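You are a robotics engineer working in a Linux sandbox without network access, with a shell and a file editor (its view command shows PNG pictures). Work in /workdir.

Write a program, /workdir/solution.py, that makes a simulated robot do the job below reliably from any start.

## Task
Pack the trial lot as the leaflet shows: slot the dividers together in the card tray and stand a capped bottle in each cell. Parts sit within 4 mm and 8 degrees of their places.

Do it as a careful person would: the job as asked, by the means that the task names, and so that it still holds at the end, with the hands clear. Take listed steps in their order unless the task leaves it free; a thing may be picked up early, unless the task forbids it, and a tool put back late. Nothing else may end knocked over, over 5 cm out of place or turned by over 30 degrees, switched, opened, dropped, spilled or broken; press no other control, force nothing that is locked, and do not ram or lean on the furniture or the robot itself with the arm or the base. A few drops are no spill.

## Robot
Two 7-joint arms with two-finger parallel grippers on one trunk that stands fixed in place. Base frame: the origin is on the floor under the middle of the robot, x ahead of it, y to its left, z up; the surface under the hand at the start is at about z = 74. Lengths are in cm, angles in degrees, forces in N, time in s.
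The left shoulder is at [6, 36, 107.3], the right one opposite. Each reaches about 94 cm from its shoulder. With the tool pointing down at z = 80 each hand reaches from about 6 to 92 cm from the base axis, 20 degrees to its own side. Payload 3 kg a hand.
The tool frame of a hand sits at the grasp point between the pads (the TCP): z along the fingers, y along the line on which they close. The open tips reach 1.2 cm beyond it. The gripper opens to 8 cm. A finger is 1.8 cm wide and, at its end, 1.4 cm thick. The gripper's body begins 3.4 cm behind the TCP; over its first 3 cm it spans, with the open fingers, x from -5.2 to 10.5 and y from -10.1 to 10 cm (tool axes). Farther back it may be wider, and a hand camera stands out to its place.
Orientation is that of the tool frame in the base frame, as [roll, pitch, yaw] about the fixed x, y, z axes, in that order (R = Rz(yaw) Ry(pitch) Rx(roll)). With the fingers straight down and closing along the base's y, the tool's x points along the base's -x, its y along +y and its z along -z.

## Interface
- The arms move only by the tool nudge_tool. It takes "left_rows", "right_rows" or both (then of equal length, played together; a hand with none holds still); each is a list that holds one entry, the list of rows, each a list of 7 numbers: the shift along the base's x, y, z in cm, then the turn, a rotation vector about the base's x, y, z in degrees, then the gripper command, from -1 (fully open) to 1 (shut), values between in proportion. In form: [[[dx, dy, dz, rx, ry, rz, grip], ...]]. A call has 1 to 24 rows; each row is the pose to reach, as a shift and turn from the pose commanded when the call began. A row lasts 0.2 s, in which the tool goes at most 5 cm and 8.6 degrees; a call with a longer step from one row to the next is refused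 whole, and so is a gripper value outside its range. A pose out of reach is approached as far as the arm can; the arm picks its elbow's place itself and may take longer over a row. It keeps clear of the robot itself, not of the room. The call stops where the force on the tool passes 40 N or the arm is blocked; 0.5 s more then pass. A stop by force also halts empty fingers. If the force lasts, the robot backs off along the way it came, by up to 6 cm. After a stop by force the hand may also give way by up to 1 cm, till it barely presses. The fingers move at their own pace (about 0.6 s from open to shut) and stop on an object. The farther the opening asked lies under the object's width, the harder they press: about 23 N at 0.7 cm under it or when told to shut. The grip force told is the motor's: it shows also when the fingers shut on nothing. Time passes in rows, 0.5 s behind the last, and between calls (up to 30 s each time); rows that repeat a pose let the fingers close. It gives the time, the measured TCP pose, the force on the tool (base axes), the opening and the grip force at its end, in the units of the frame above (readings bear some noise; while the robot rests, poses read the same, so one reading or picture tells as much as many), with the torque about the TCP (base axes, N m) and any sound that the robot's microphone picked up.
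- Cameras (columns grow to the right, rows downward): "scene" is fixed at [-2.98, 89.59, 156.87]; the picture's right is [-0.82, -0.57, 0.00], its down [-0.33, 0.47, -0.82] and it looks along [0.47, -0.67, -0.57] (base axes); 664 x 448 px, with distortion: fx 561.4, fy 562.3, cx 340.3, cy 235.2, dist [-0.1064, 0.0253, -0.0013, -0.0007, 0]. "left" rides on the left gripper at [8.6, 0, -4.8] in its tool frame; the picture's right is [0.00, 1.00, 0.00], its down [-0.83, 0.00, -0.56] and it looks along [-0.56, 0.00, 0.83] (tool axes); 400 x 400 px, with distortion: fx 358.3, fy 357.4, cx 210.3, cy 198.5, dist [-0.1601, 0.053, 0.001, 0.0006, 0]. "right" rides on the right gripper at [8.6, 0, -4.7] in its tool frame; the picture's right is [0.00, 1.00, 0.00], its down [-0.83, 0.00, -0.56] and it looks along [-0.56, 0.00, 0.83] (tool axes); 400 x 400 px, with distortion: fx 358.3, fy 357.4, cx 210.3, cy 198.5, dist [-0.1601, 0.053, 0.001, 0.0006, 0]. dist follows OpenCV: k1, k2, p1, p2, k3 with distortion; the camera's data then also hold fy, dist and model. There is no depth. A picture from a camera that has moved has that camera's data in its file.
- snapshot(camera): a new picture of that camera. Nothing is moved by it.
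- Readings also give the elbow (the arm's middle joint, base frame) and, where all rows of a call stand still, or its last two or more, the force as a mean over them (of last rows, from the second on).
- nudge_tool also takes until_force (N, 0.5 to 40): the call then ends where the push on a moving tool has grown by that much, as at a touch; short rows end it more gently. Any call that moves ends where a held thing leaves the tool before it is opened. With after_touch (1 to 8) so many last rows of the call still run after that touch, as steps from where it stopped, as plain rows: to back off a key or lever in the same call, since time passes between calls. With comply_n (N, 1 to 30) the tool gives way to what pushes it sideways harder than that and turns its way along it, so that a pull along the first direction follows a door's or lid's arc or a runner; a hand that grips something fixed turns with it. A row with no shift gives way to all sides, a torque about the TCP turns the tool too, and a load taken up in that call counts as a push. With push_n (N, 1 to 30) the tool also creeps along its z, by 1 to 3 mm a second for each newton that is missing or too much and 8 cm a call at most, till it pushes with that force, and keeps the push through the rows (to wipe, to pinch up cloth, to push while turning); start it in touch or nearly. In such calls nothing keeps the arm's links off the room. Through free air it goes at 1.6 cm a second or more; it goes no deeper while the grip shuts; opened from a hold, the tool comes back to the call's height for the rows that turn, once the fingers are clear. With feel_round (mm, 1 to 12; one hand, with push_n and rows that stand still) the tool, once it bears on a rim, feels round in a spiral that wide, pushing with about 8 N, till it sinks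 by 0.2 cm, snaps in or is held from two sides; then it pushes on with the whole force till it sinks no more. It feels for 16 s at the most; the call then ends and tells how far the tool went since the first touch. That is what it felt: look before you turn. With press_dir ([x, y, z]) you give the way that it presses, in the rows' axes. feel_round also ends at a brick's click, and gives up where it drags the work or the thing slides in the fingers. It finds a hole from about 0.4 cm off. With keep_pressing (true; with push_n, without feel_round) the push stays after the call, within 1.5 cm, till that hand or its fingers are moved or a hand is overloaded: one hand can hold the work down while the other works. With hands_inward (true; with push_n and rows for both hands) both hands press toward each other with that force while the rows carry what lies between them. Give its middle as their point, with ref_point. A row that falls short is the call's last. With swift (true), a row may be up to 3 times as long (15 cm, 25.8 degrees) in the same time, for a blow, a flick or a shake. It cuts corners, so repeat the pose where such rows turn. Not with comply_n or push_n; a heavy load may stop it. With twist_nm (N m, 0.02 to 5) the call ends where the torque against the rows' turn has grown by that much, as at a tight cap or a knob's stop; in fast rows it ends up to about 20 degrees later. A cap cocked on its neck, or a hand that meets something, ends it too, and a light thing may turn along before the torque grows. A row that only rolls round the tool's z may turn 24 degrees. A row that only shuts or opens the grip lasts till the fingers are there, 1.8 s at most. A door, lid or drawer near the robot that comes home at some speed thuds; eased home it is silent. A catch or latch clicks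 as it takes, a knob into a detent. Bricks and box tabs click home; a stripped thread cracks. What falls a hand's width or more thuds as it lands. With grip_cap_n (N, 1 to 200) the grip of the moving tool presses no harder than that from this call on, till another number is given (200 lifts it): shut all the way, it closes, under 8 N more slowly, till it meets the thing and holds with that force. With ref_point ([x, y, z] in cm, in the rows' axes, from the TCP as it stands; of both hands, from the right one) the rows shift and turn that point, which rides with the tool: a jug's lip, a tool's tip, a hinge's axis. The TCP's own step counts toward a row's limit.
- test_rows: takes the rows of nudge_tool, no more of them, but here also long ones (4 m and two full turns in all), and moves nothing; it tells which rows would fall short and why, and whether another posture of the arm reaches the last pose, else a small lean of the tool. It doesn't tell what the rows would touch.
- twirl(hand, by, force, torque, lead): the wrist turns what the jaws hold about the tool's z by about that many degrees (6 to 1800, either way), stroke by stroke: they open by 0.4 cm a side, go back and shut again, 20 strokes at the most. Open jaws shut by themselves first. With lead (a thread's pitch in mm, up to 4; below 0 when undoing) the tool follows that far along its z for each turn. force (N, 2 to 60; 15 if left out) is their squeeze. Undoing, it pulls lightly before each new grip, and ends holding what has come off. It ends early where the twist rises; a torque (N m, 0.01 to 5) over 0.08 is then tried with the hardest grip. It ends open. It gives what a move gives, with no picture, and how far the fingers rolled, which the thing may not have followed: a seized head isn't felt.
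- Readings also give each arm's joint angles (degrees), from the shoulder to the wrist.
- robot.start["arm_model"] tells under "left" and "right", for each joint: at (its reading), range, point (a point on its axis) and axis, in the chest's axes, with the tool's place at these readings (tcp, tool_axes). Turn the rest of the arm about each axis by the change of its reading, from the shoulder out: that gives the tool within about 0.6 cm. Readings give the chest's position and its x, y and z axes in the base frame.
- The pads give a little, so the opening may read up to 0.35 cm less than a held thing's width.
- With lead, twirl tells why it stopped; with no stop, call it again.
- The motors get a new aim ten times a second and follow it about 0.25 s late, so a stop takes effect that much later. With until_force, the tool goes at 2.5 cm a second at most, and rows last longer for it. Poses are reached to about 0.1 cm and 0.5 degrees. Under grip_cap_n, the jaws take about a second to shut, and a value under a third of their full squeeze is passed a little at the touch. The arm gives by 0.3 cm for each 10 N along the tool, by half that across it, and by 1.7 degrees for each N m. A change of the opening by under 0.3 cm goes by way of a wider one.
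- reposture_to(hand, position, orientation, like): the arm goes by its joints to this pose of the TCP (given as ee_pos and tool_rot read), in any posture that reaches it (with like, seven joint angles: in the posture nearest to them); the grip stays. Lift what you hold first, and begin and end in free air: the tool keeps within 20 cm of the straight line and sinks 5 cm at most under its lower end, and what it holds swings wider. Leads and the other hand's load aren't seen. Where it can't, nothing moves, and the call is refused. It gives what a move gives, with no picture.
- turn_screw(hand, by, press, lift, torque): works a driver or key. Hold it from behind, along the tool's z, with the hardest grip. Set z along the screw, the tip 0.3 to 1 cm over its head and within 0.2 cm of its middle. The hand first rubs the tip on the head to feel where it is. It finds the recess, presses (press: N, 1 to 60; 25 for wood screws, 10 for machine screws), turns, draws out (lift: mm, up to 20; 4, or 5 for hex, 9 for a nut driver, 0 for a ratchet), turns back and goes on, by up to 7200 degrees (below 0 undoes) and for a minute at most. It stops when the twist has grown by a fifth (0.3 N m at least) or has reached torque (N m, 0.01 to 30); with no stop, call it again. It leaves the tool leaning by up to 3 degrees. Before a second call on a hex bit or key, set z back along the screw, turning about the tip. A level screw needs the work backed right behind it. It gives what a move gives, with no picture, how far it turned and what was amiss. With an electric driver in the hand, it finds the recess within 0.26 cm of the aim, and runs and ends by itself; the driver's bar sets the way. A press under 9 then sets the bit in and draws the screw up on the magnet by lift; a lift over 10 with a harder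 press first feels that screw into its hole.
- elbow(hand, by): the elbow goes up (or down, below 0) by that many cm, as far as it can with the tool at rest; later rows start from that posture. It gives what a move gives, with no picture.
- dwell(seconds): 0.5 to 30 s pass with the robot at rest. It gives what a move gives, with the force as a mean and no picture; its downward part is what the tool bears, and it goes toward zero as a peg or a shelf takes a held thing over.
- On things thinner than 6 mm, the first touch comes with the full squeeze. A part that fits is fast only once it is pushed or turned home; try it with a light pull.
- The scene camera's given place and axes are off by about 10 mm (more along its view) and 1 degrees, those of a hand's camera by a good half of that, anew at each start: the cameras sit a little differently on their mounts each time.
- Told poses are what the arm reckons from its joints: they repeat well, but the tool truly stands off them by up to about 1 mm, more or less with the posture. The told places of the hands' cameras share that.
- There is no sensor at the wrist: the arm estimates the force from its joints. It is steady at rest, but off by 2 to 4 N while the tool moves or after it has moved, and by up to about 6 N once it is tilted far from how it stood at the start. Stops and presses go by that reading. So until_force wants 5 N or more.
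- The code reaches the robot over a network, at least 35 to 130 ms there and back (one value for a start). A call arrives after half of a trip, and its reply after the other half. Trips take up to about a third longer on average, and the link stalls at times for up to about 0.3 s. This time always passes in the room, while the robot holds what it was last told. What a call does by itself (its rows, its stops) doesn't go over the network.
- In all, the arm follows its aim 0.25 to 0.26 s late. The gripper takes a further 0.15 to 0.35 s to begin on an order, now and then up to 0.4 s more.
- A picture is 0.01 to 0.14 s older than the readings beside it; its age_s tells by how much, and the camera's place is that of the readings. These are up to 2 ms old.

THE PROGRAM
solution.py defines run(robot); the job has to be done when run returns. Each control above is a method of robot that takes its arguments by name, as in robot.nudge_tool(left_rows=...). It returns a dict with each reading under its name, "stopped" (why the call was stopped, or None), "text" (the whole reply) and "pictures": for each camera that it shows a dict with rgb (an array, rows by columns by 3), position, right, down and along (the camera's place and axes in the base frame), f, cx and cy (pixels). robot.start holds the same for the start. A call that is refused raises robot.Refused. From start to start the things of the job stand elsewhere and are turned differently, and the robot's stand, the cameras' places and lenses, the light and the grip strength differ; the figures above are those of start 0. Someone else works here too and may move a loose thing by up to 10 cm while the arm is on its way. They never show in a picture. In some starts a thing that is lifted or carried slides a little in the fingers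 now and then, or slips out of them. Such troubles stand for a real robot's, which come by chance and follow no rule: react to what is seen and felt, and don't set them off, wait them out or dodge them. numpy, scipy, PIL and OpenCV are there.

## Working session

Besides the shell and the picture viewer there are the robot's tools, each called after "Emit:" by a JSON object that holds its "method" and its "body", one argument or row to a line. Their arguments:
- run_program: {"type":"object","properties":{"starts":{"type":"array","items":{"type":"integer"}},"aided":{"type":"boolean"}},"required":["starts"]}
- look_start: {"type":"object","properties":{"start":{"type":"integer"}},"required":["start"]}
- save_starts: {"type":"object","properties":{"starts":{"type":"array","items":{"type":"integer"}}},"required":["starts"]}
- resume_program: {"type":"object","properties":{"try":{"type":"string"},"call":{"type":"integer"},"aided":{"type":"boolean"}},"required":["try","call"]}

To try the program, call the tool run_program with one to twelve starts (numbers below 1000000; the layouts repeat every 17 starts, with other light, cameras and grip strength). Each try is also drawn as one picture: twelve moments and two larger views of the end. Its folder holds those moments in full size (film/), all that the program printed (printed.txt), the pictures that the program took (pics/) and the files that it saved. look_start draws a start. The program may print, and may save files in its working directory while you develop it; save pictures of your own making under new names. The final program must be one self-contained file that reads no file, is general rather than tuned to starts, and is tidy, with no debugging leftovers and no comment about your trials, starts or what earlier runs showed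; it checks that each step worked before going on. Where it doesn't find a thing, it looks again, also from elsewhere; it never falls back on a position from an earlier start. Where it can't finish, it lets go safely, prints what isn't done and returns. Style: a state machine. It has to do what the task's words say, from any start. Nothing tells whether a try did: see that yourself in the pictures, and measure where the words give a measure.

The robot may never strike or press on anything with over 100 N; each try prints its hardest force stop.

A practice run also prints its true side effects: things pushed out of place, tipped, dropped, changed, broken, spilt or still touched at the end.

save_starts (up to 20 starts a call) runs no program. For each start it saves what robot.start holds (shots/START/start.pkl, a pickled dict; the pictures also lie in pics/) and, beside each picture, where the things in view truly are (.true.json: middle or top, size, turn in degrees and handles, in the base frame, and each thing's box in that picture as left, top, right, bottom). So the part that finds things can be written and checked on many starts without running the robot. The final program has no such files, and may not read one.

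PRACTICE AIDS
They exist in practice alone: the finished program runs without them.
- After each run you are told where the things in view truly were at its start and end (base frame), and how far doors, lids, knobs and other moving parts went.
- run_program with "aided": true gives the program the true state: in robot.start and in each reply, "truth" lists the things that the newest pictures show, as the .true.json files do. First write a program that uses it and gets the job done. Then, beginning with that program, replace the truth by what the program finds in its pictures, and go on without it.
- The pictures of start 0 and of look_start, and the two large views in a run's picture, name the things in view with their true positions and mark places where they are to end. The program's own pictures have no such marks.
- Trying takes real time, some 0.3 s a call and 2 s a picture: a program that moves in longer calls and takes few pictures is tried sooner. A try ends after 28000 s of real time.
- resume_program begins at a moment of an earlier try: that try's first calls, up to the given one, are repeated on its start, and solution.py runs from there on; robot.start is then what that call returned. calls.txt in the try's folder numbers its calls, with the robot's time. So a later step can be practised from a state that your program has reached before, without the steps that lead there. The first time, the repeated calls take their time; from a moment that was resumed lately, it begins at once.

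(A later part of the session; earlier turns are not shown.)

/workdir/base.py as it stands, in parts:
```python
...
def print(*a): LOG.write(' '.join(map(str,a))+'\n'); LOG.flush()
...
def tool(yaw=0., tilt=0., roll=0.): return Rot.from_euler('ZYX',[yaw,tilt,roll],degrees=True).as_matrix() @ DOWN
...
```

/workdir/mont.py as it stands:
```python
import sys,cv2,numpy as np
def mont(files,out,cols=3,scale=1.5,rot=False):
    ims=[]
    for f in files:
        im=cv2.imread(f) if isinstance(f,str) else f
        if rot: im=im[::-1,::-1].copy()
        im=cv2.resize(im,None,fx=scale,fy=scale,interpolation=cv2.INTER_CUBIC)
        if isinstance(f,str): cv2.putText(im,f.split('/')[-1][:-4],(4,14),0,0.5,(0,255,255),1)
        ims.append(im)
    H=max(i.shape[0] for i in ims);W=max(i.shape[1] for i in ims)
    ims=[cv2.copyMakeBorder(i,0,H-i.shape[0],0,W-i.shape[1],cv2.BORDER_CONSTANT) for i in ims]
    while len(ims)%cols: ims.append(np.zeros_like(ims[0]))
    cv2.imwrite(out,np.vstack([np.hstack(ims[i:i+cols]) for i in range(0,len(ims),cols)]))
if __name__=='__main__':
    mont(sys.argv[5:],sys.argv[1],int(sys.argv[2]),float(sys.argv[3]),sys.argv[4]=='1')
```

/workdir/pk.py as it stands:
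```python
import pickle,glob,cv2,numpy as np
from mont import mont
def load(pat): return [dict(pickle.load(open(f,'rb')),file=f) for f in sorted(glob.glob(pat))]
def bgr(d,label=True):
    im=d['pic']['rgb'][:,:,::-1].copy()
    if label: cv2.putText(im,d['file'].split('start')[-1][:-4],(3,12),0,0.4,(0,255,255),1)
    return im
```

View /workdir/tmp/a.png

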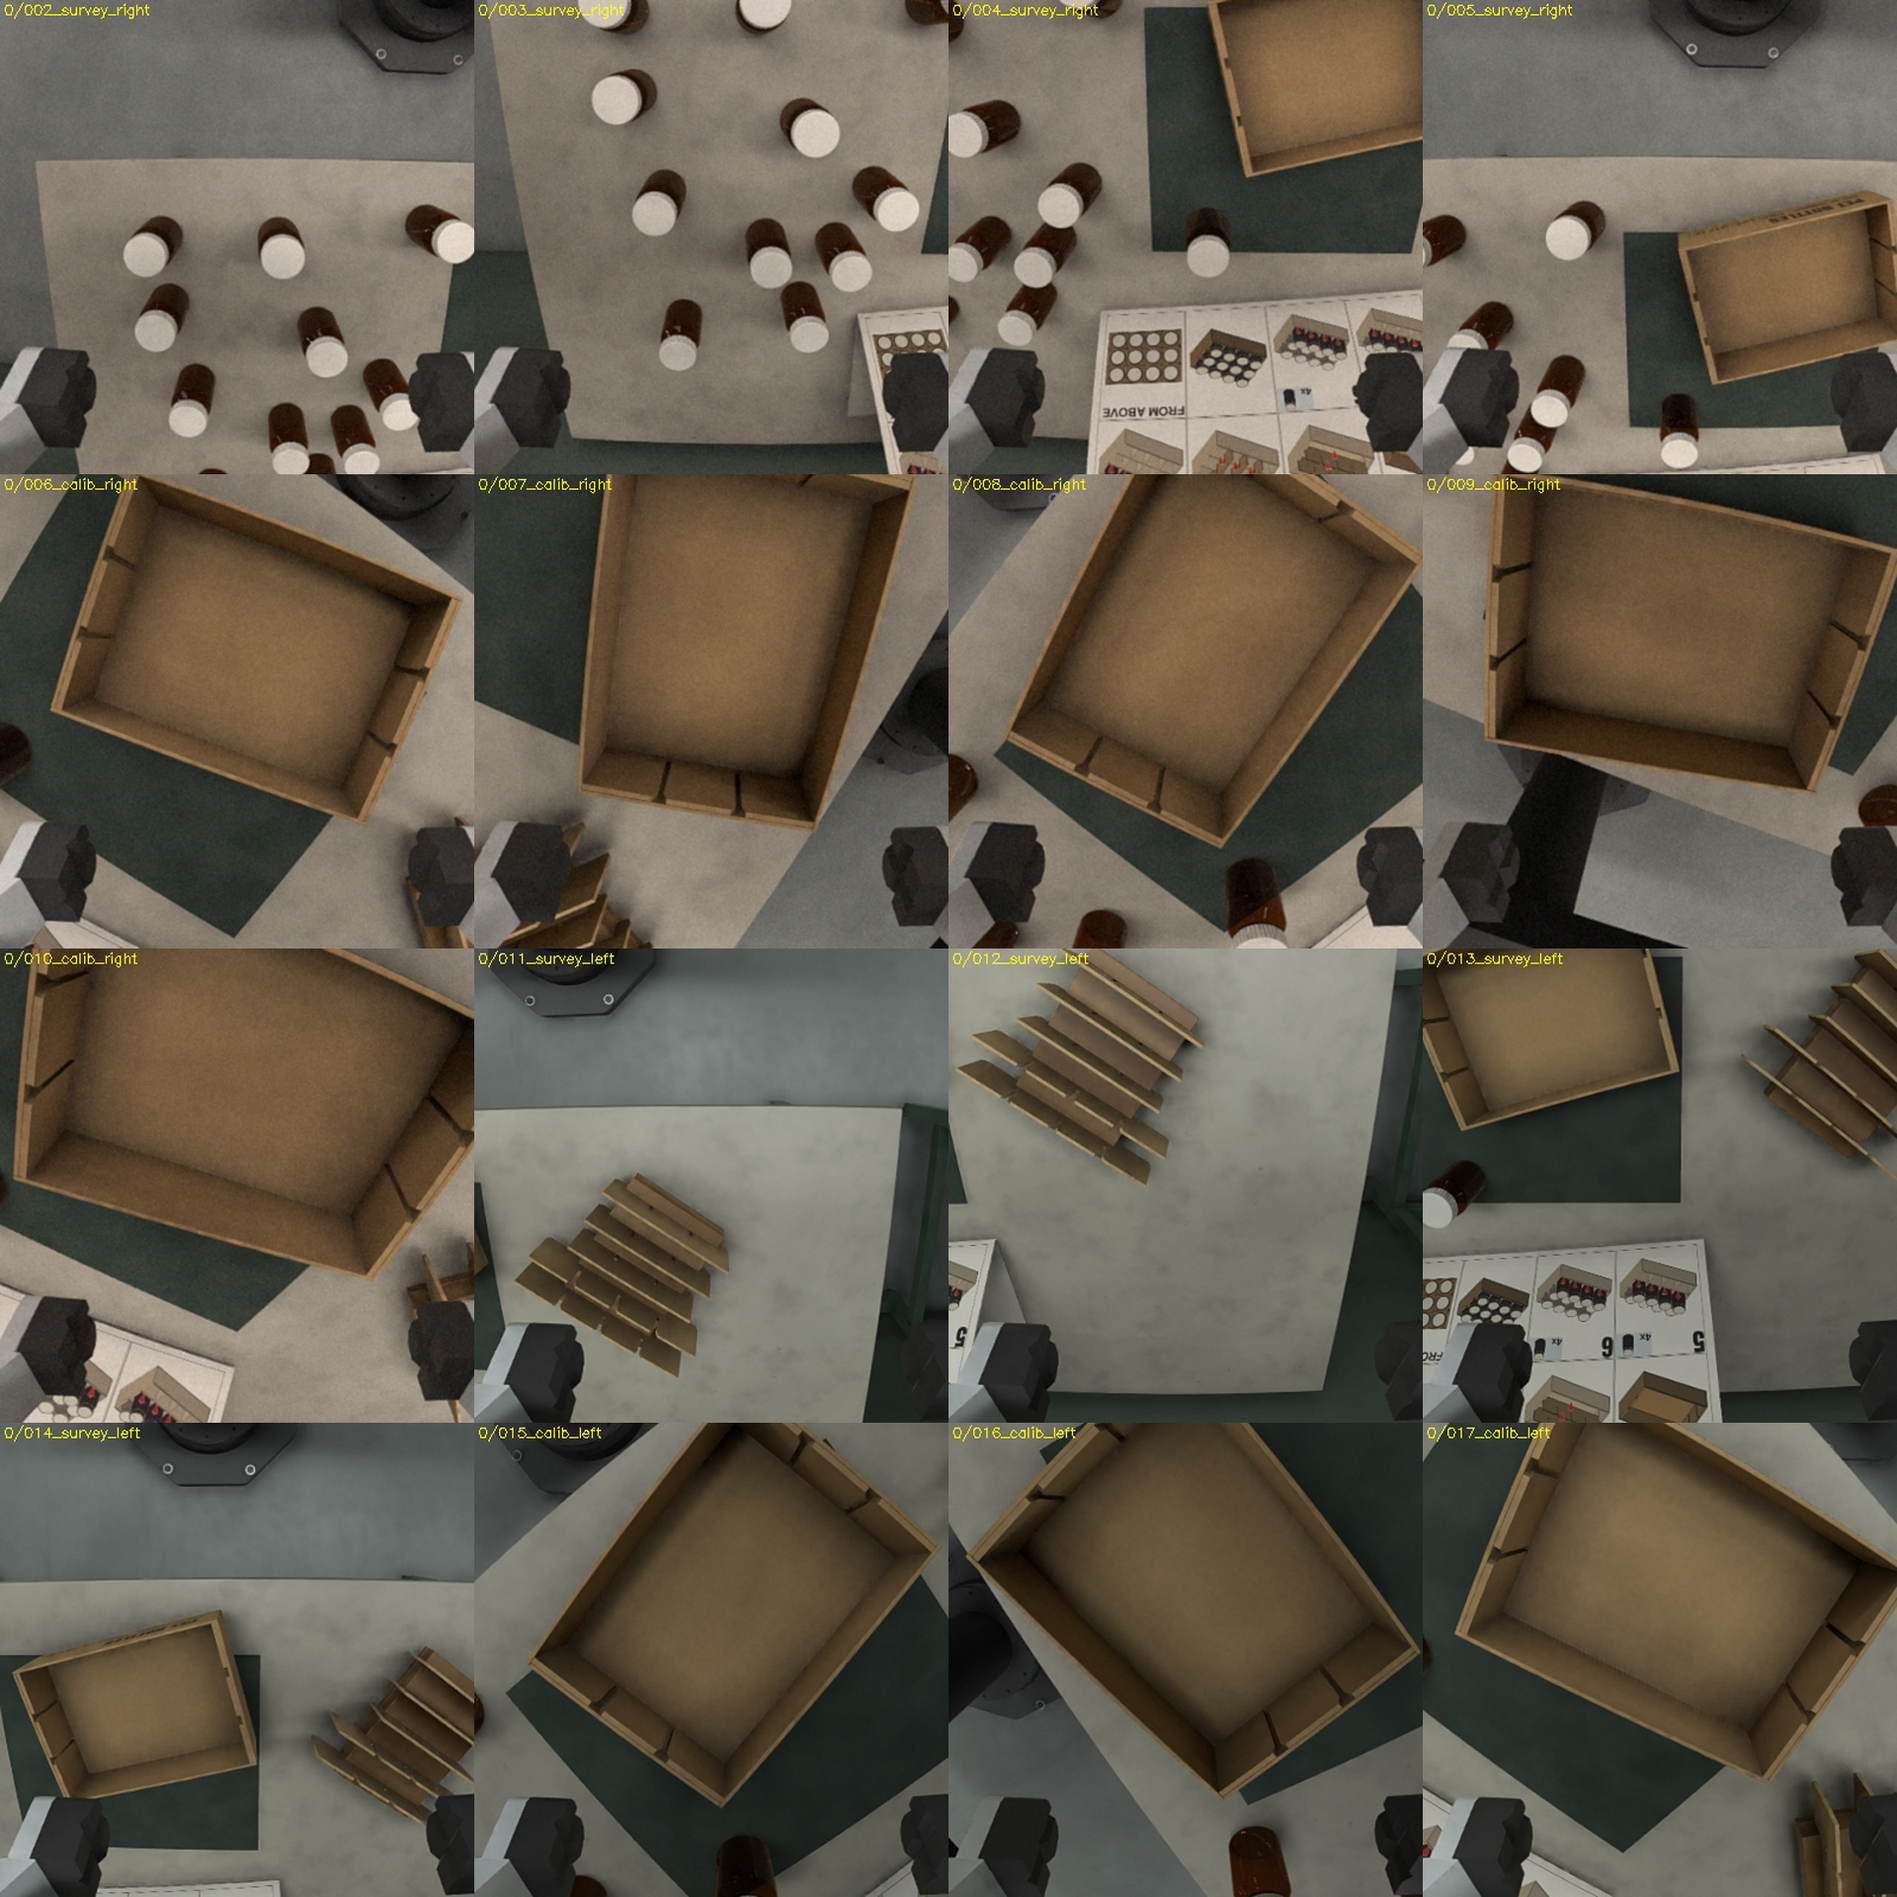

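```bash
cd /workdir && python3 -c "
from pk import *
ds=load('data/005_start4/*_d[024]_*.pkl')
mont([bgr(d) for d in ds[:21]],'tmp/a.png',7,0.72)
ds=load('data/005_start6/*_b[059]_*.pkl')
mont([bgr(d) for d in ds[:21]],'tmp/b.png',7,0.72)
"
```

```text
(no output)
```

View /workdir/tmp/a.png

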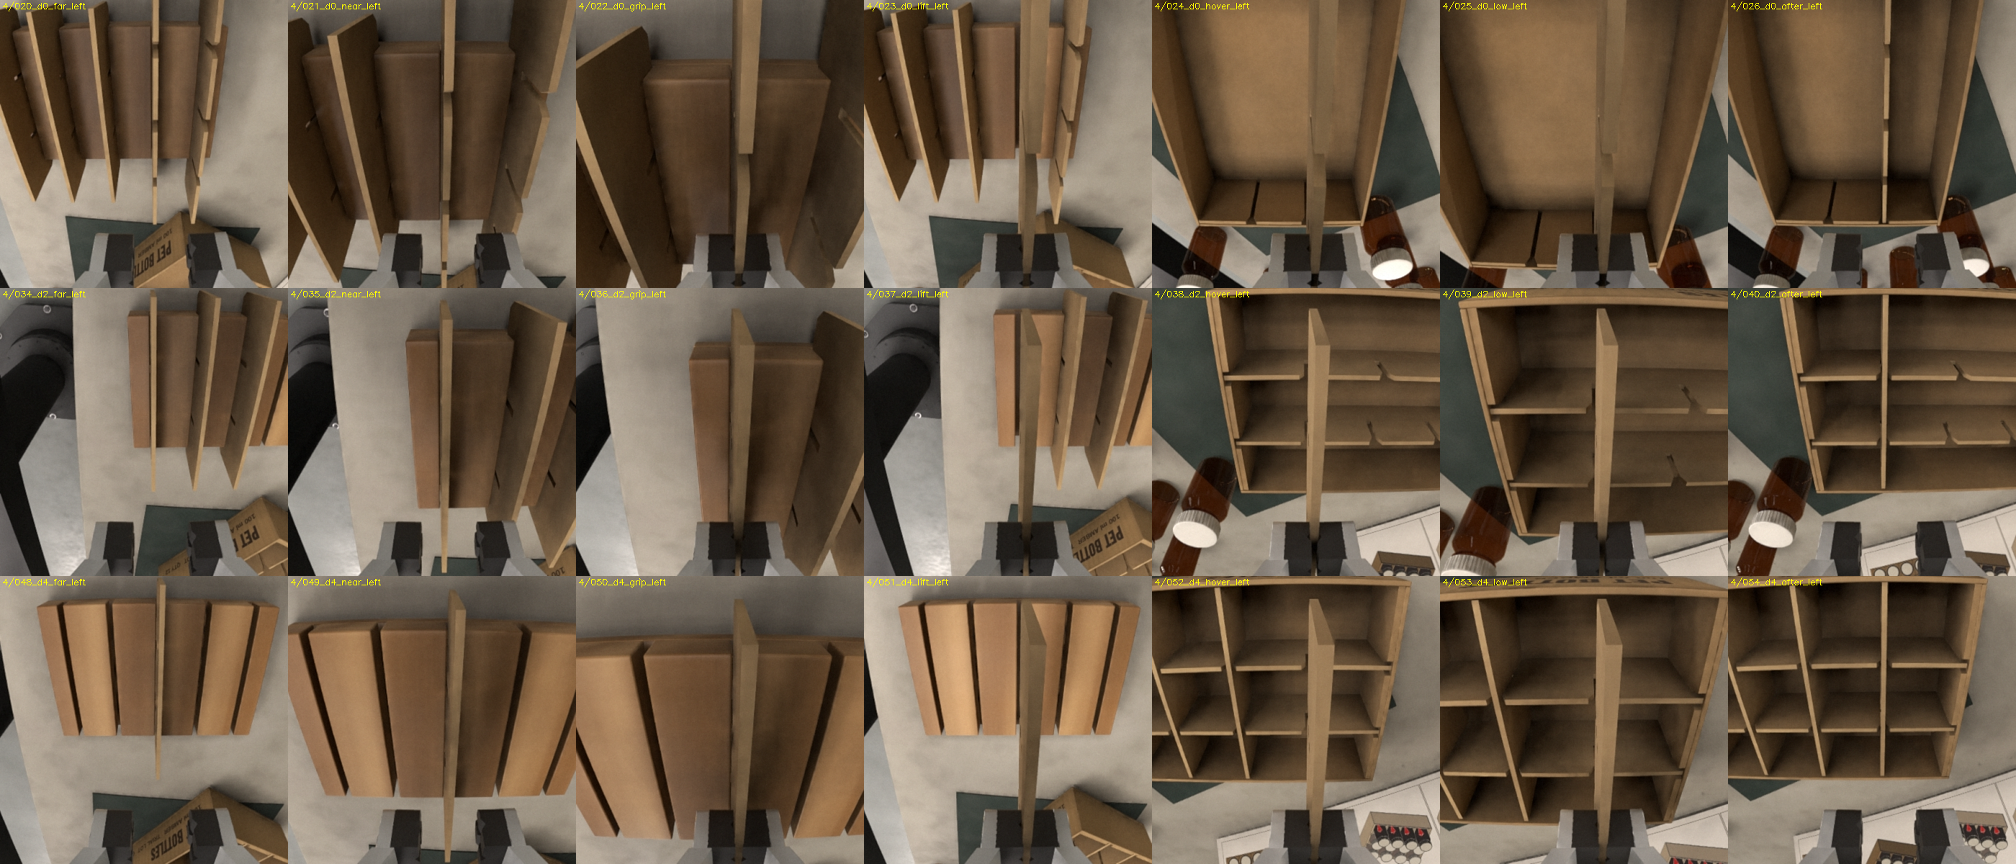

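View /workdir/tmp/b.png

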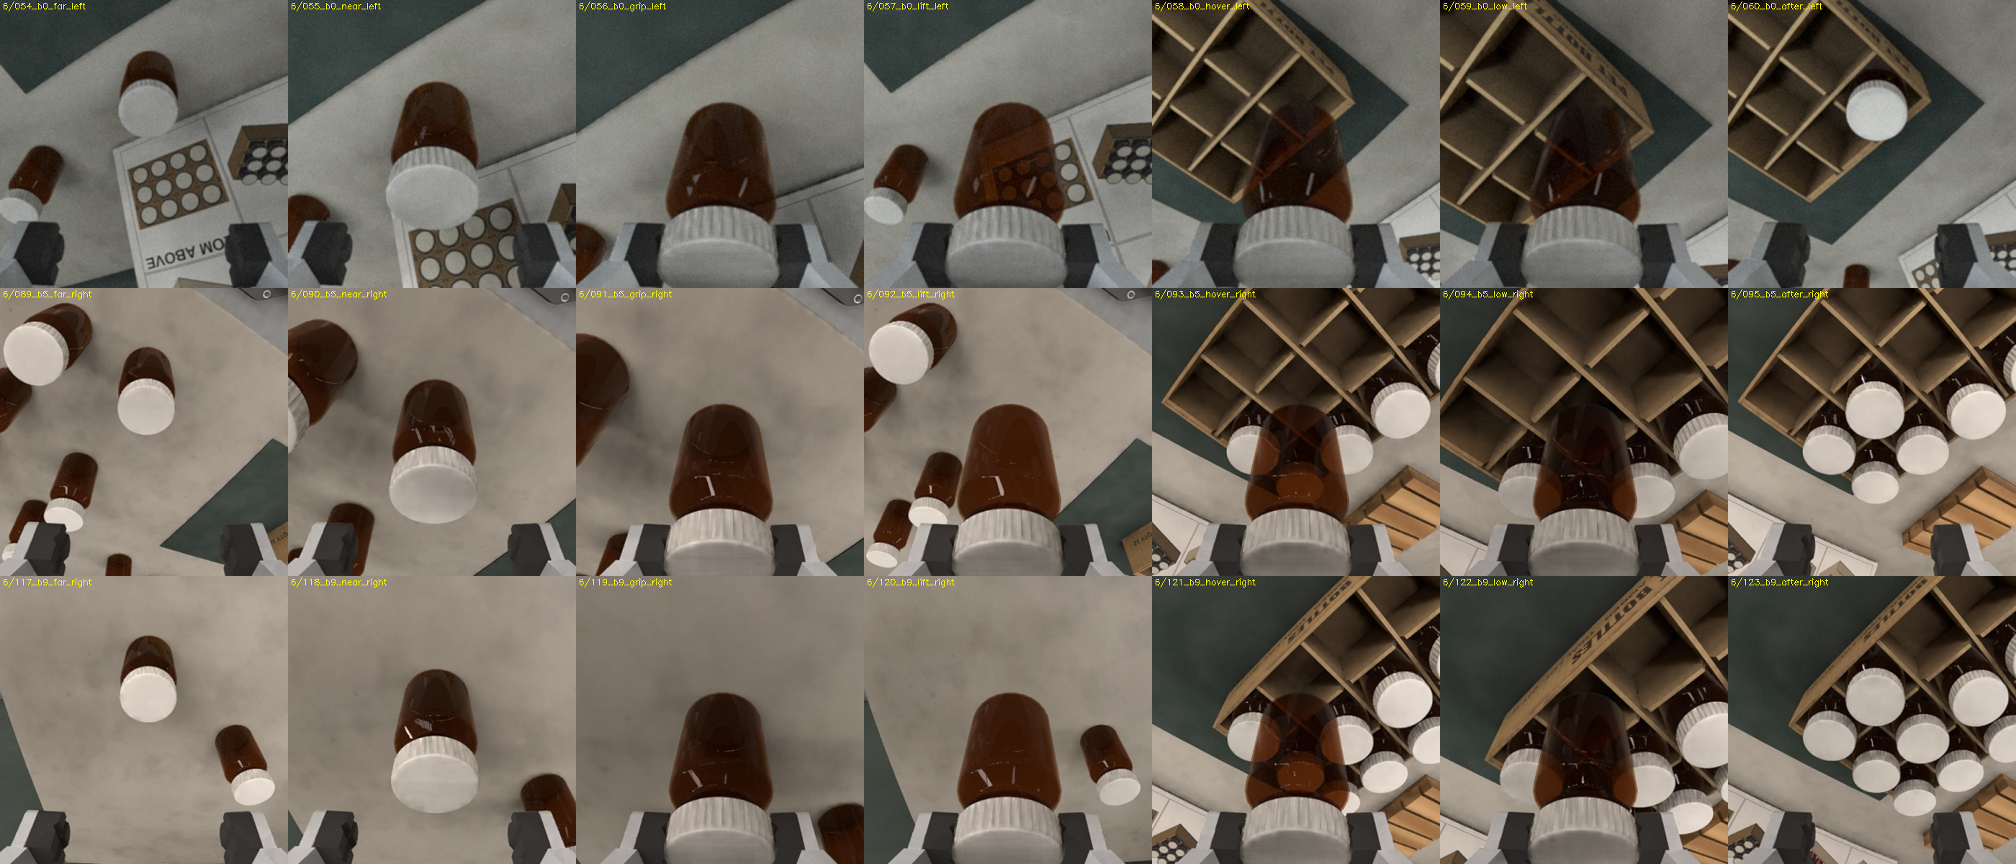

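```bash
cd /workdir && cat > t_col.py <<'EOF'
from pk import *
import numpy as np
def proj(pic,P):
    R=np.array([pic['right'],pic['down'],pic['along']]); q=(np.array(P,float)-pic['position'])@R.T
    x,y=q[:,0]/q[:,2],q[:,1]/q[:,2]; k1,k2,p1,p2,k3=pic['dist']; r=x*x+y*y; s=1+k1*r+k2*r*r
    return np.c_[(x*s+2*p1*x*y+p2*(r+2*x*x))*pic['f']+pic['cx'],(y*s+p1*(r+2*y*y)+2*p2*x*y)*pic['fy']+pic['cy']],r
def col(pic,P):
    uv,r=proj(pic,[P]); u,v=uv[0]
    if r[0]>0.7 or not(10<u<390 and 10<v<280): return None
    return np.median(pic['rgb'][int(v)-3:int(v)+4,int(u)-3:int(u)+4].reshape(-1,3),0)
import os
for run in sorted(glob.glob('data/00[56]_*')):
  for cam in('left','right'):
    ds=load(run+f'/*survey_{cam}.pkl')
    if not ds: continue
    out={}
    for d in ds:
        pic=d['pic']
        g=np.array([[x,y,74] for x in np.arange(45,75,2) for y in np.arange(-55,55,2)])
        cs=[c for c in (col(pic,p) for p in g) if c is not None]
        if cs:
            cs=np.array(cs); cs=cs[cs[:,2]>np.percentile(cs[:,2],60)]; out.setdefault('table',[]).append(np.median(cs,0))
        for t in d['truth']:
            c=np.array(t['centre'])
            if 'bottle' in t['name']: it=[('cap',c+[0,0,4.4]),('body',c-[0,0,3])]
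            elif 'tray' in t['name']: it=[('tray',c)]
            elif 'stand' in t['name']: it=[('rack',c)]
            else: it=[]
            for n,p in it:
                k=col(pic,p)
                if k is not None: out.setdefault(n,[]).append(k)
    T=np.median(out['table'],0)
    print(run[5:],cam[0],'T',T.astype(int),[int(t[1]) for t in out['table']],{n:(np.median(v,0)/T).round(2).tolist() for n,v in out.items() if n!='table'}, 'f',round(pic['f']),np.round(pic['dist'][:2],2))
EOF
python3 t_col.py
```

```text
005_start0 l T [136 135 124] [150, 147, 105, 123] {'rack': [0.4, 0.31, 0.24], 'tray': [0.91, 0.76, 0.57], 'body': [0.1, 0.05, 0.02]} f 358 [-0.16  0.05]
005_start0 r T [144 133 119] [143, 137, 123, 129] {'cap': [1.36, 1.4, 1.44], 'body': [0.28, 0.16, 0.09], 'tray': [0.98, 0.83, 0.63]} f 358 [-0.16  0.05]
005_start1 r T [172 160 141] [160, 160, 160, 162] {'cap': [1.31, 1.35, 1.4], 'body': [0.27, 0.16, 0.07]} f 358 [-0.16  0.05]
005_start4 l T [160 149 134] [172, 145, 154, 140] {'tray': [1.01, 0.84, 0.64], 'body': [0.31, 0.16, 0.06]} f 358 [-0.16  0.05]
005_start4 r T [155 129 110] [130, 134, 129, 125] {'cap': [1.43, 1.47, 1.53], 'body': [0.31, 0.19, 0.12], 'tray': [0.97, 0.8, 0.6]} f 358 [-0.16  0.05]
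005_start5 l T [159 149 133] [159, 152, 130, 147] {'tray': [0.9, 0.75, 0.56], 'cap': [1.52, 1.56, 1.65], 'body': [0.26, 0.13, 0.05]} f 358 [-0.16  0.05]
005_start5 r T [163 152 135] [152, 141, 158, 152] {'cap': [1.41, 1.45, 1.5], 'body': [0.29, 0.16, 0.08], 'tray': [1.08, 0.92, 0.7]} f 358 [-0.16  0.05]
005_start6 l T [138 137 131] [138, 153, 137, 126] {'tray': [1.0, 0.84, 0.63], 'body': [0.32, 0.19, 0.11], 'cap': [1.55, 1.59, 1.66]} f 358 [-0.16  0.05]
005_start6 r T [159 148 136] [149, 151, 148, 132] {'cap': [1.41, 1.44, 1.5], 'body': [0.31, 0.18, 0.09]} f 358 [-0.16  0.05]
005_start7 l T [131 127 115] [131, 124, 130, 95] {'tray': [1.0, 0.83, 0.63], 'cap': [1.56, 1.59, 1.68], 'body': [0.86, 0.85, 0.89]} f 358 [-0.16  0.05]
005_start7 r T [152 142 125] [144, 140, 155, 130] {'cap': [1.45, 1.48, 1.54], 'body': [0.32, 0.2, 0.12], 'tray': [1.07, 0.9, 0.68]} f 358 [-0.16  0.05]
005_start8 l T [147 142 134] [152, 148, 125, 137] {'tray': [0.99, 0.84, 0.64], 'cap': [1.43, 1.49, 1.55], 'body': [0.24, 0.15, 0.07]} f 358 [-0.16  0.05]
005_start8 r T [149 143 133] [148, 151, 138, 126] {'cap': [1.37, 1.38, 1.43], 'body': [0.3, 0.2, 0.13]} f 358 [-0.16  0.05]
005_start9 l T [144 147 138] [155, 149, 145, 128] {'cap': [1.34, 1.36, 1.42], 'body': [0.27, 0.17, 0.08], 'rack': [0.65, 0.53, 0.45], 'tray': [0.98, 0.83, 0.63]} f 358 [-0.16  0.05]
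005_start9 r T [134 130 120] [122, 138, 151, 121] {'cap': [1.43, 1.46, 1.5], 'body': [1.09, 1.1, 1.11]} f 358 [-0.16  0.05]
006_start17 r T [154 144 128] [150, 153, 131, 138] {'cap': [1.33, 1.38, 1.45], 'body': [0.28, 0.15, 0.06], 'tray': [0.96, 0.82, 0.61]} f 358 [-0.16  0.05]
006_start18 r T [163 161 156] [171, 159, 163, 153] {'cap': [1.35, 1.37, 1.41], 'body': [0.28, 0.17, 0.12]} f 358 [-0.16  0.05]
006_start21 r T [179 163 145] [151, 169, 185, 157] {'cap': [1.36, 1.43, 1.49], 'body': [0.27, 0.17, 0.11], 'tray': [1.0, 0.87, 0.65]} f 358 [-0.16  0.05]
006_start22 r T [149 127 104] [133, 120, 136, 122] {'cap': [1.49, 1.53, 1.62], 'body': [0.28, 0.16, 0.07], 'tray': [1.03, 0.87, 0.66]} f 358 [-0.16  0.05]
006_start23 r T [166 163 155] [172, 155, 173, 141] {'cap': [1.38, 1.41, 1.49], 'body': [0.31, 0.2, 0.13]} f 358 [-0.16  0.05]
006_start24 r T [164 162 153] [161, 164, 168, 146] {'cap': [1.41, 1.44, 1.5], 'body': [1.34, 1.36, 1.4], 'tray': [0.98, 0.84, 0.64]} f 358 [-0.16  0.05]
006_start25 r T [141 139 129] [137, 140, 144, 139] {'cap': [1.49, 1.54, 1.6], 'body': [0.32, 0.19, 0.12], 'tray': [1.09, 0.92, 0.7]} f 358 [-0.16  0.05]
006_start27 r T [160 157 148] [160, 166, 155, 140] {'body': [0.44, 0.38, 0.35], 'cap': [1.33, 1.35, 1.4], 'tray': [0.99, 0.85, 0.65]} f 358 [-0.16  0.05]
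006_start29 r T [158 155 146] [174, 159, 138, 151] {'cap': [1.41, 1.44, 1.5], 'body': [0.29, 0.17, 0.08], 'tray': [1.01, 0.84, 0.64]} f 358 [-0.16  0.05]
006_start30 r T [137 137 133] [128, 136, 138, 141] {'cap': [1.41, 1.42, 1.47], 'body': [1.02, 1.03, 1.05], 'tray': [0.94, 0.78, 0.6]} f 358 [-0.16  0.05]
006_start31 r T [144 132 118] [138, 149, 127, 114] {'cap': [1.45, 1.5, 1.57], 'body': [0.27, 0.17, 0.08], 'tray': [1.0, 0.86, 0.65]} f 358 [-0.16  0.05]
006_start32 r T [147 139 116] [152, 148, 126, 131] {'cap': [1.41, 1.43, 1.51], 'body': [0.26, 0.14, 0.06], 'tray': [0.95, 0.8, 0.59]} f 358 [-0.16  0.05]
```

```bash
cd /workdir && python3 - <<'EOF'
import json,glob,pickle,numpy as np
for s in range(17):
    th={}
    for f in glob.glob(f'shots/{s}/pics/*.true.json')+glob.glob(f'shots/{s}/*.true.json'):
        j=json.load(open(f))
        j=j if isinstance(j,list) else j.get('things',j)
        for t in j:
            th[(t['name'],tuple(t['centre']))]=t
    out=[(t['name'][:7],t['centre'][:2],t['yaw']) for t in th.values() if t['name'] in('leaflet','card tray','divider stand')]
    print(s,out,sum('bottle' in k[0] for k in th), {t['name'] for t in th.values()}-{'leaflet','card tray','divider stand','capped bottle','long divider','short divider'})
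EOF
```

```text
0 [('card tr', [55.8, -2.1], -76.0)] 10 set()
1 [('card tr', [62.9, 11.4], -90.0)] 10 set()
2 [('card tr', [80.8, 5.2], -89.0)] 10 set()
3 [('card tr', [78.4, 2.6], -178.0)] 10 set()
4 [('card tr', [51.7, 0.5], -120.0)] 10 set()
5 [('card tr', [58.9, 5.7], -95.0)] 10 set()
6 [('card tr', [47.8, 17.7], 172.0)] 10 set()
7 [('card tr', [57.0, 3.4], 91.0)] 10 set()
8 [('card tr', [60.8, 9.5], -113.0)] 11 set()
9 [('card tr', [57.1, 11.6], 89.0)] 10 set()
10 [('card tr', [63.0, 6.4], 93.0)] 10 set()
11 [('card tr', [59.8, 17.2], 15.0)] 10 set()
12 [('card tr', [60.2, 6.9], -177.0)] 10 set()
13 [('card tr', [45.0, -3.3], -7.0)] 10 set()
14 [('card tr', [58.9, -2.7], -97.0)] 10 set()
15 [('card tr', [64.0, -10.0], -90.0)] 10 set()
16 [('card tr', [59.4, 10.9], -13.0)] 10 set()
```

```bash
cd /workdir && cat > vis.py <<'EOF'
import math

import cv2
import numpy as np
from scipy.spatial.transform import Rotation

TABLE = 74.0
RIM = 80.6
CARD, BLUE = 0, 1
UP = np.array([0.0, 0.0, 1.0])


def turn(vector):
    return Rotation.from_rotvec(vector).as_matrix()


def about_z(degrees):
    return turn(UP * math.radians(degrees))


def box(low, high):
    return np.array([[x, y, z] for x in (low[0], high[0]) for y in (low[1], high[1]) for z in (low[2], high[2])], float)


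class Pose:
    """Place and axes of a rigid thing."""

    def __init__(self, place, axes=np.eye(3)):
        self.place, self.axes = np.array(place, float), axes

    def __call__(self, points):
        return np.asarray(points, float) @ self.axes.T + self.place

    def __mul__(self, other):
        return Pose(self(other.place), self.axes @ other.axes)

    def inverse(self):
        return Pose(-self.place @ self.axes, self.axes.T)

    def moved(self, twist):
        return self * Pose(twist[:3], turn(twist[3:]))

    @property
    def yaw(self):
        return math.degrees(math.atan2(self.axes[1, 0], self.axes[0, 0]))

    @property
    def lean(self):
        return math.degrees(math.acos(np.clip(self.axes[2, 2], -1, 1)))


class Camera:
    """What is learnt about a hand camera: the error of its mount and the colour in which it sees the table."""

    def __init__(self):
        self.mount = np.zeros(6)
        self.white = np.full(3, 145.0)


class View:
    """One picture of a hand camera."""

    def __init__(self, picture, camera, tool, opening):
        self.rgb, self.camera, self.tool, self.opening = np.asarray(picture["rgb"]), camera, tool, opening
        axes = np.array([picture["right"], picture["down"], picture["along"]], float).T
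        self.told = Pose(picture["position"], Rotation.from_matrix(axes).as_matrix())
        self.focal = np.array([picture["f"], picture.get("fy", picture["f"])], float)
        self.centre = np.array([picture["cx"], picture["cy"]], float)
        self.dist = picture.get("dist", [0.0] * 5)
        self.prepared = None

    @property
    def eye(self):
        return self.told.moved(self.camera.mount)

    def colours(self):
        return cv2.GaussianBlur(self.rgb.astype(np.float32), (0, 0), 0.7) / self.camera.white.astype(np.float32)

    def channels(self):
        if self.prepared is None:
            c = self.colours()
            self.prepared = np.dstack([c[..., 0] - 0.6 * c[..., 2], c[..., 2]])
        return self.prepared

    def project(self, points):
        q = self.eye.inverse()(points)
        xy = q[..., :2] / np.maximum(q[..., 2:], 0.5)
        xy = xy / np.maximum(1.0, np.linalg.norm(xy, axis=-1, keepdims=True) / 3.0)
        x, y = xy[..., 0], xy[..., 1]
        k1, k2, p1, p2, k3 = self.dist
        r = np.minimum(x * x + y * y, 1.2)
        scale = 1 + r * (k1 + r * (k2 + r * k3))
        bent = [x * scale + 2 * p1 * x * y + p2 * (r + 2 * x * x), y * scale + p1 * (r + 2 * y * y) + 2 * p2 * x * y]
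        return np.stack(bent, -1) * self.focal + self.centre

    def rays(self, pixels):
        matrix = np.array([[self.focal[0], 0, self.centre[0]], [0, self.focal[1], self.centre[1]], [0, 0, 1]])
        xy = cv2.undistortPoints(np.asarray(pixels, float).reshape(-1, 1, 2), matrix, np.array(self.dist, float))[:, 0]
        rays = np.c_[xy, np.ones(len(xy))] @ self.eye.axes.T
        return rays / np.linalg.norm(rays, axis=1, keepdims=True)

    def free(self, solids=()):
        """Mask of the pixels that neither the fingers nor the given convex solids cover."""
        mask = np.zeros(self.rgb.shape[:2], np.uint8)
        mask[3:-3, 3:-3] = 1
        gap = self.opening / 2
        fingers = [self.tool(box((-1.2, s * (gap - 0.5), -3.0), (1.3, s * (gap + 2.6), 1.5))) for s in (1, -1)]
        for solid in fingers + list(solids):
            cv2.fillConvexPoly(mask, cv2.convexHull(self.project(solid).round().astype(np.int32)), 0)
        return mask


def sample(image, pixels):
    """The image's values at an array of pixel positions, zero outside."""
    flat = pixels.reshape(-1, 2).astype(np.float32)
    padded = np.pad(flat, ((0, -len(flat) % 1024 or 1024), (0, 0))).reshape(-1, 1024, 2)
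    values = cv2.remap(image, padded, None, cv2.INTER_LINEAR).reshape(-1, *image.shape[2:])
    return values[:len(flat)].reshape(*pixels.shape[:-1], *image.shape[2:])
EOF
cat > dev.py <<'EOF'
import pickle,glob,cv2,numpy as np,os
from scipy.spatial.transform import Rotation as Rot
from mont import mont
import vis as V
def mkview(d,cams):
    h=d['cam']; r=d['read']
    v=V.View(d['pic'],cams[h],V.Pose(r[h+'_ee_pos'],Rot.from_euler('xyz',r[h+'_tool_rot'],degrees=True).as_matrix()),r[h+'_opening'])
    v.truth=d['truth']; v.tag=d['tag']; v.hand=h; v.file=d['file']; return v
def views(run,pat,cams):
    out=[]
    for f in sorted(glob.glob(f'{run}/{pat}.pkl')):
        d=dict(pickle.load(open(f,'rb')),file=f)
        if d['cam']!='scene': out.append(mkview(d,cams))
    return out
def cameras(run):
    cams={h:V.Camera() for h in('left','right')}
    for h in cams:
        vs=views(run,f'*survey_{h}',cams)
        if not vs: continue
        g=np.array([[x,y,74] for x in np.arange(40,80,1) for y in np.arange(-55,55,1)])
        c=np.vstack([V.sample(v.rgb,v.project(g))[V.sample(v.free(),v.project(g))>0] for v in vs])
        cams[h].white=np.median(c[c[:,2]>np.percentile(c[:,2],45)],0)
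    return cams
def truth(v,name): return [t for t in v.truth if name in t['name']]
def canvas(v,s=2,label=True):
    im=cv2.resize(v.rgb[:,:,::-1].copy(),None,fx=s,fy=s,interpolation=cv2.INTER_CUBIC)
    if label and hasattr(v,'file'): cv2.putText(im,v.file.split('start')[-1][:-4],(3,12),0,0.45,(0,255,255),1)
    return im
def dots(im,uv,col,s=2,r=1):
    for u,w in uv: cv2.circle(im,(int(((u+.5)*s-.5)*16),int(((w+.5)*s-.5)*16)),int(r*16),col,-1,cv2.LINE_AA,4)
RUNS=[f'data/005_start{s}' for s in (0,4,5,6,7,8,9)]
EOF
python3 - <<'EOF'
from dev import *
ims=[]
for run,pats in (('data/005_start0',['008*','016*','020*','089*']),('data/005_start6',['*calib_left','*d3_far*','*b5_hover*','*b9_after*']),('data/005_start4',['*calib_right','*d4_far*','*d2_hover*','*b2_far*'])):
    cams=cameras(run)
    for p in pats:
        v=views(run,p,cams)[0]
        k=np.clip(v.channels()[...,0]*300,0,255).astype(np.uint8); im=cv2.cvtColor(k,8)
        cs,_=cv2.findContours(v.free(),cv2.RETR_LIST,1); cv2.drawContours(im,cs,-1,(0,0,255),1)
        ims.append(im)
mont(ims,'tmp/a.png',4,1.2)
EOF
```

```text
(no output)
```

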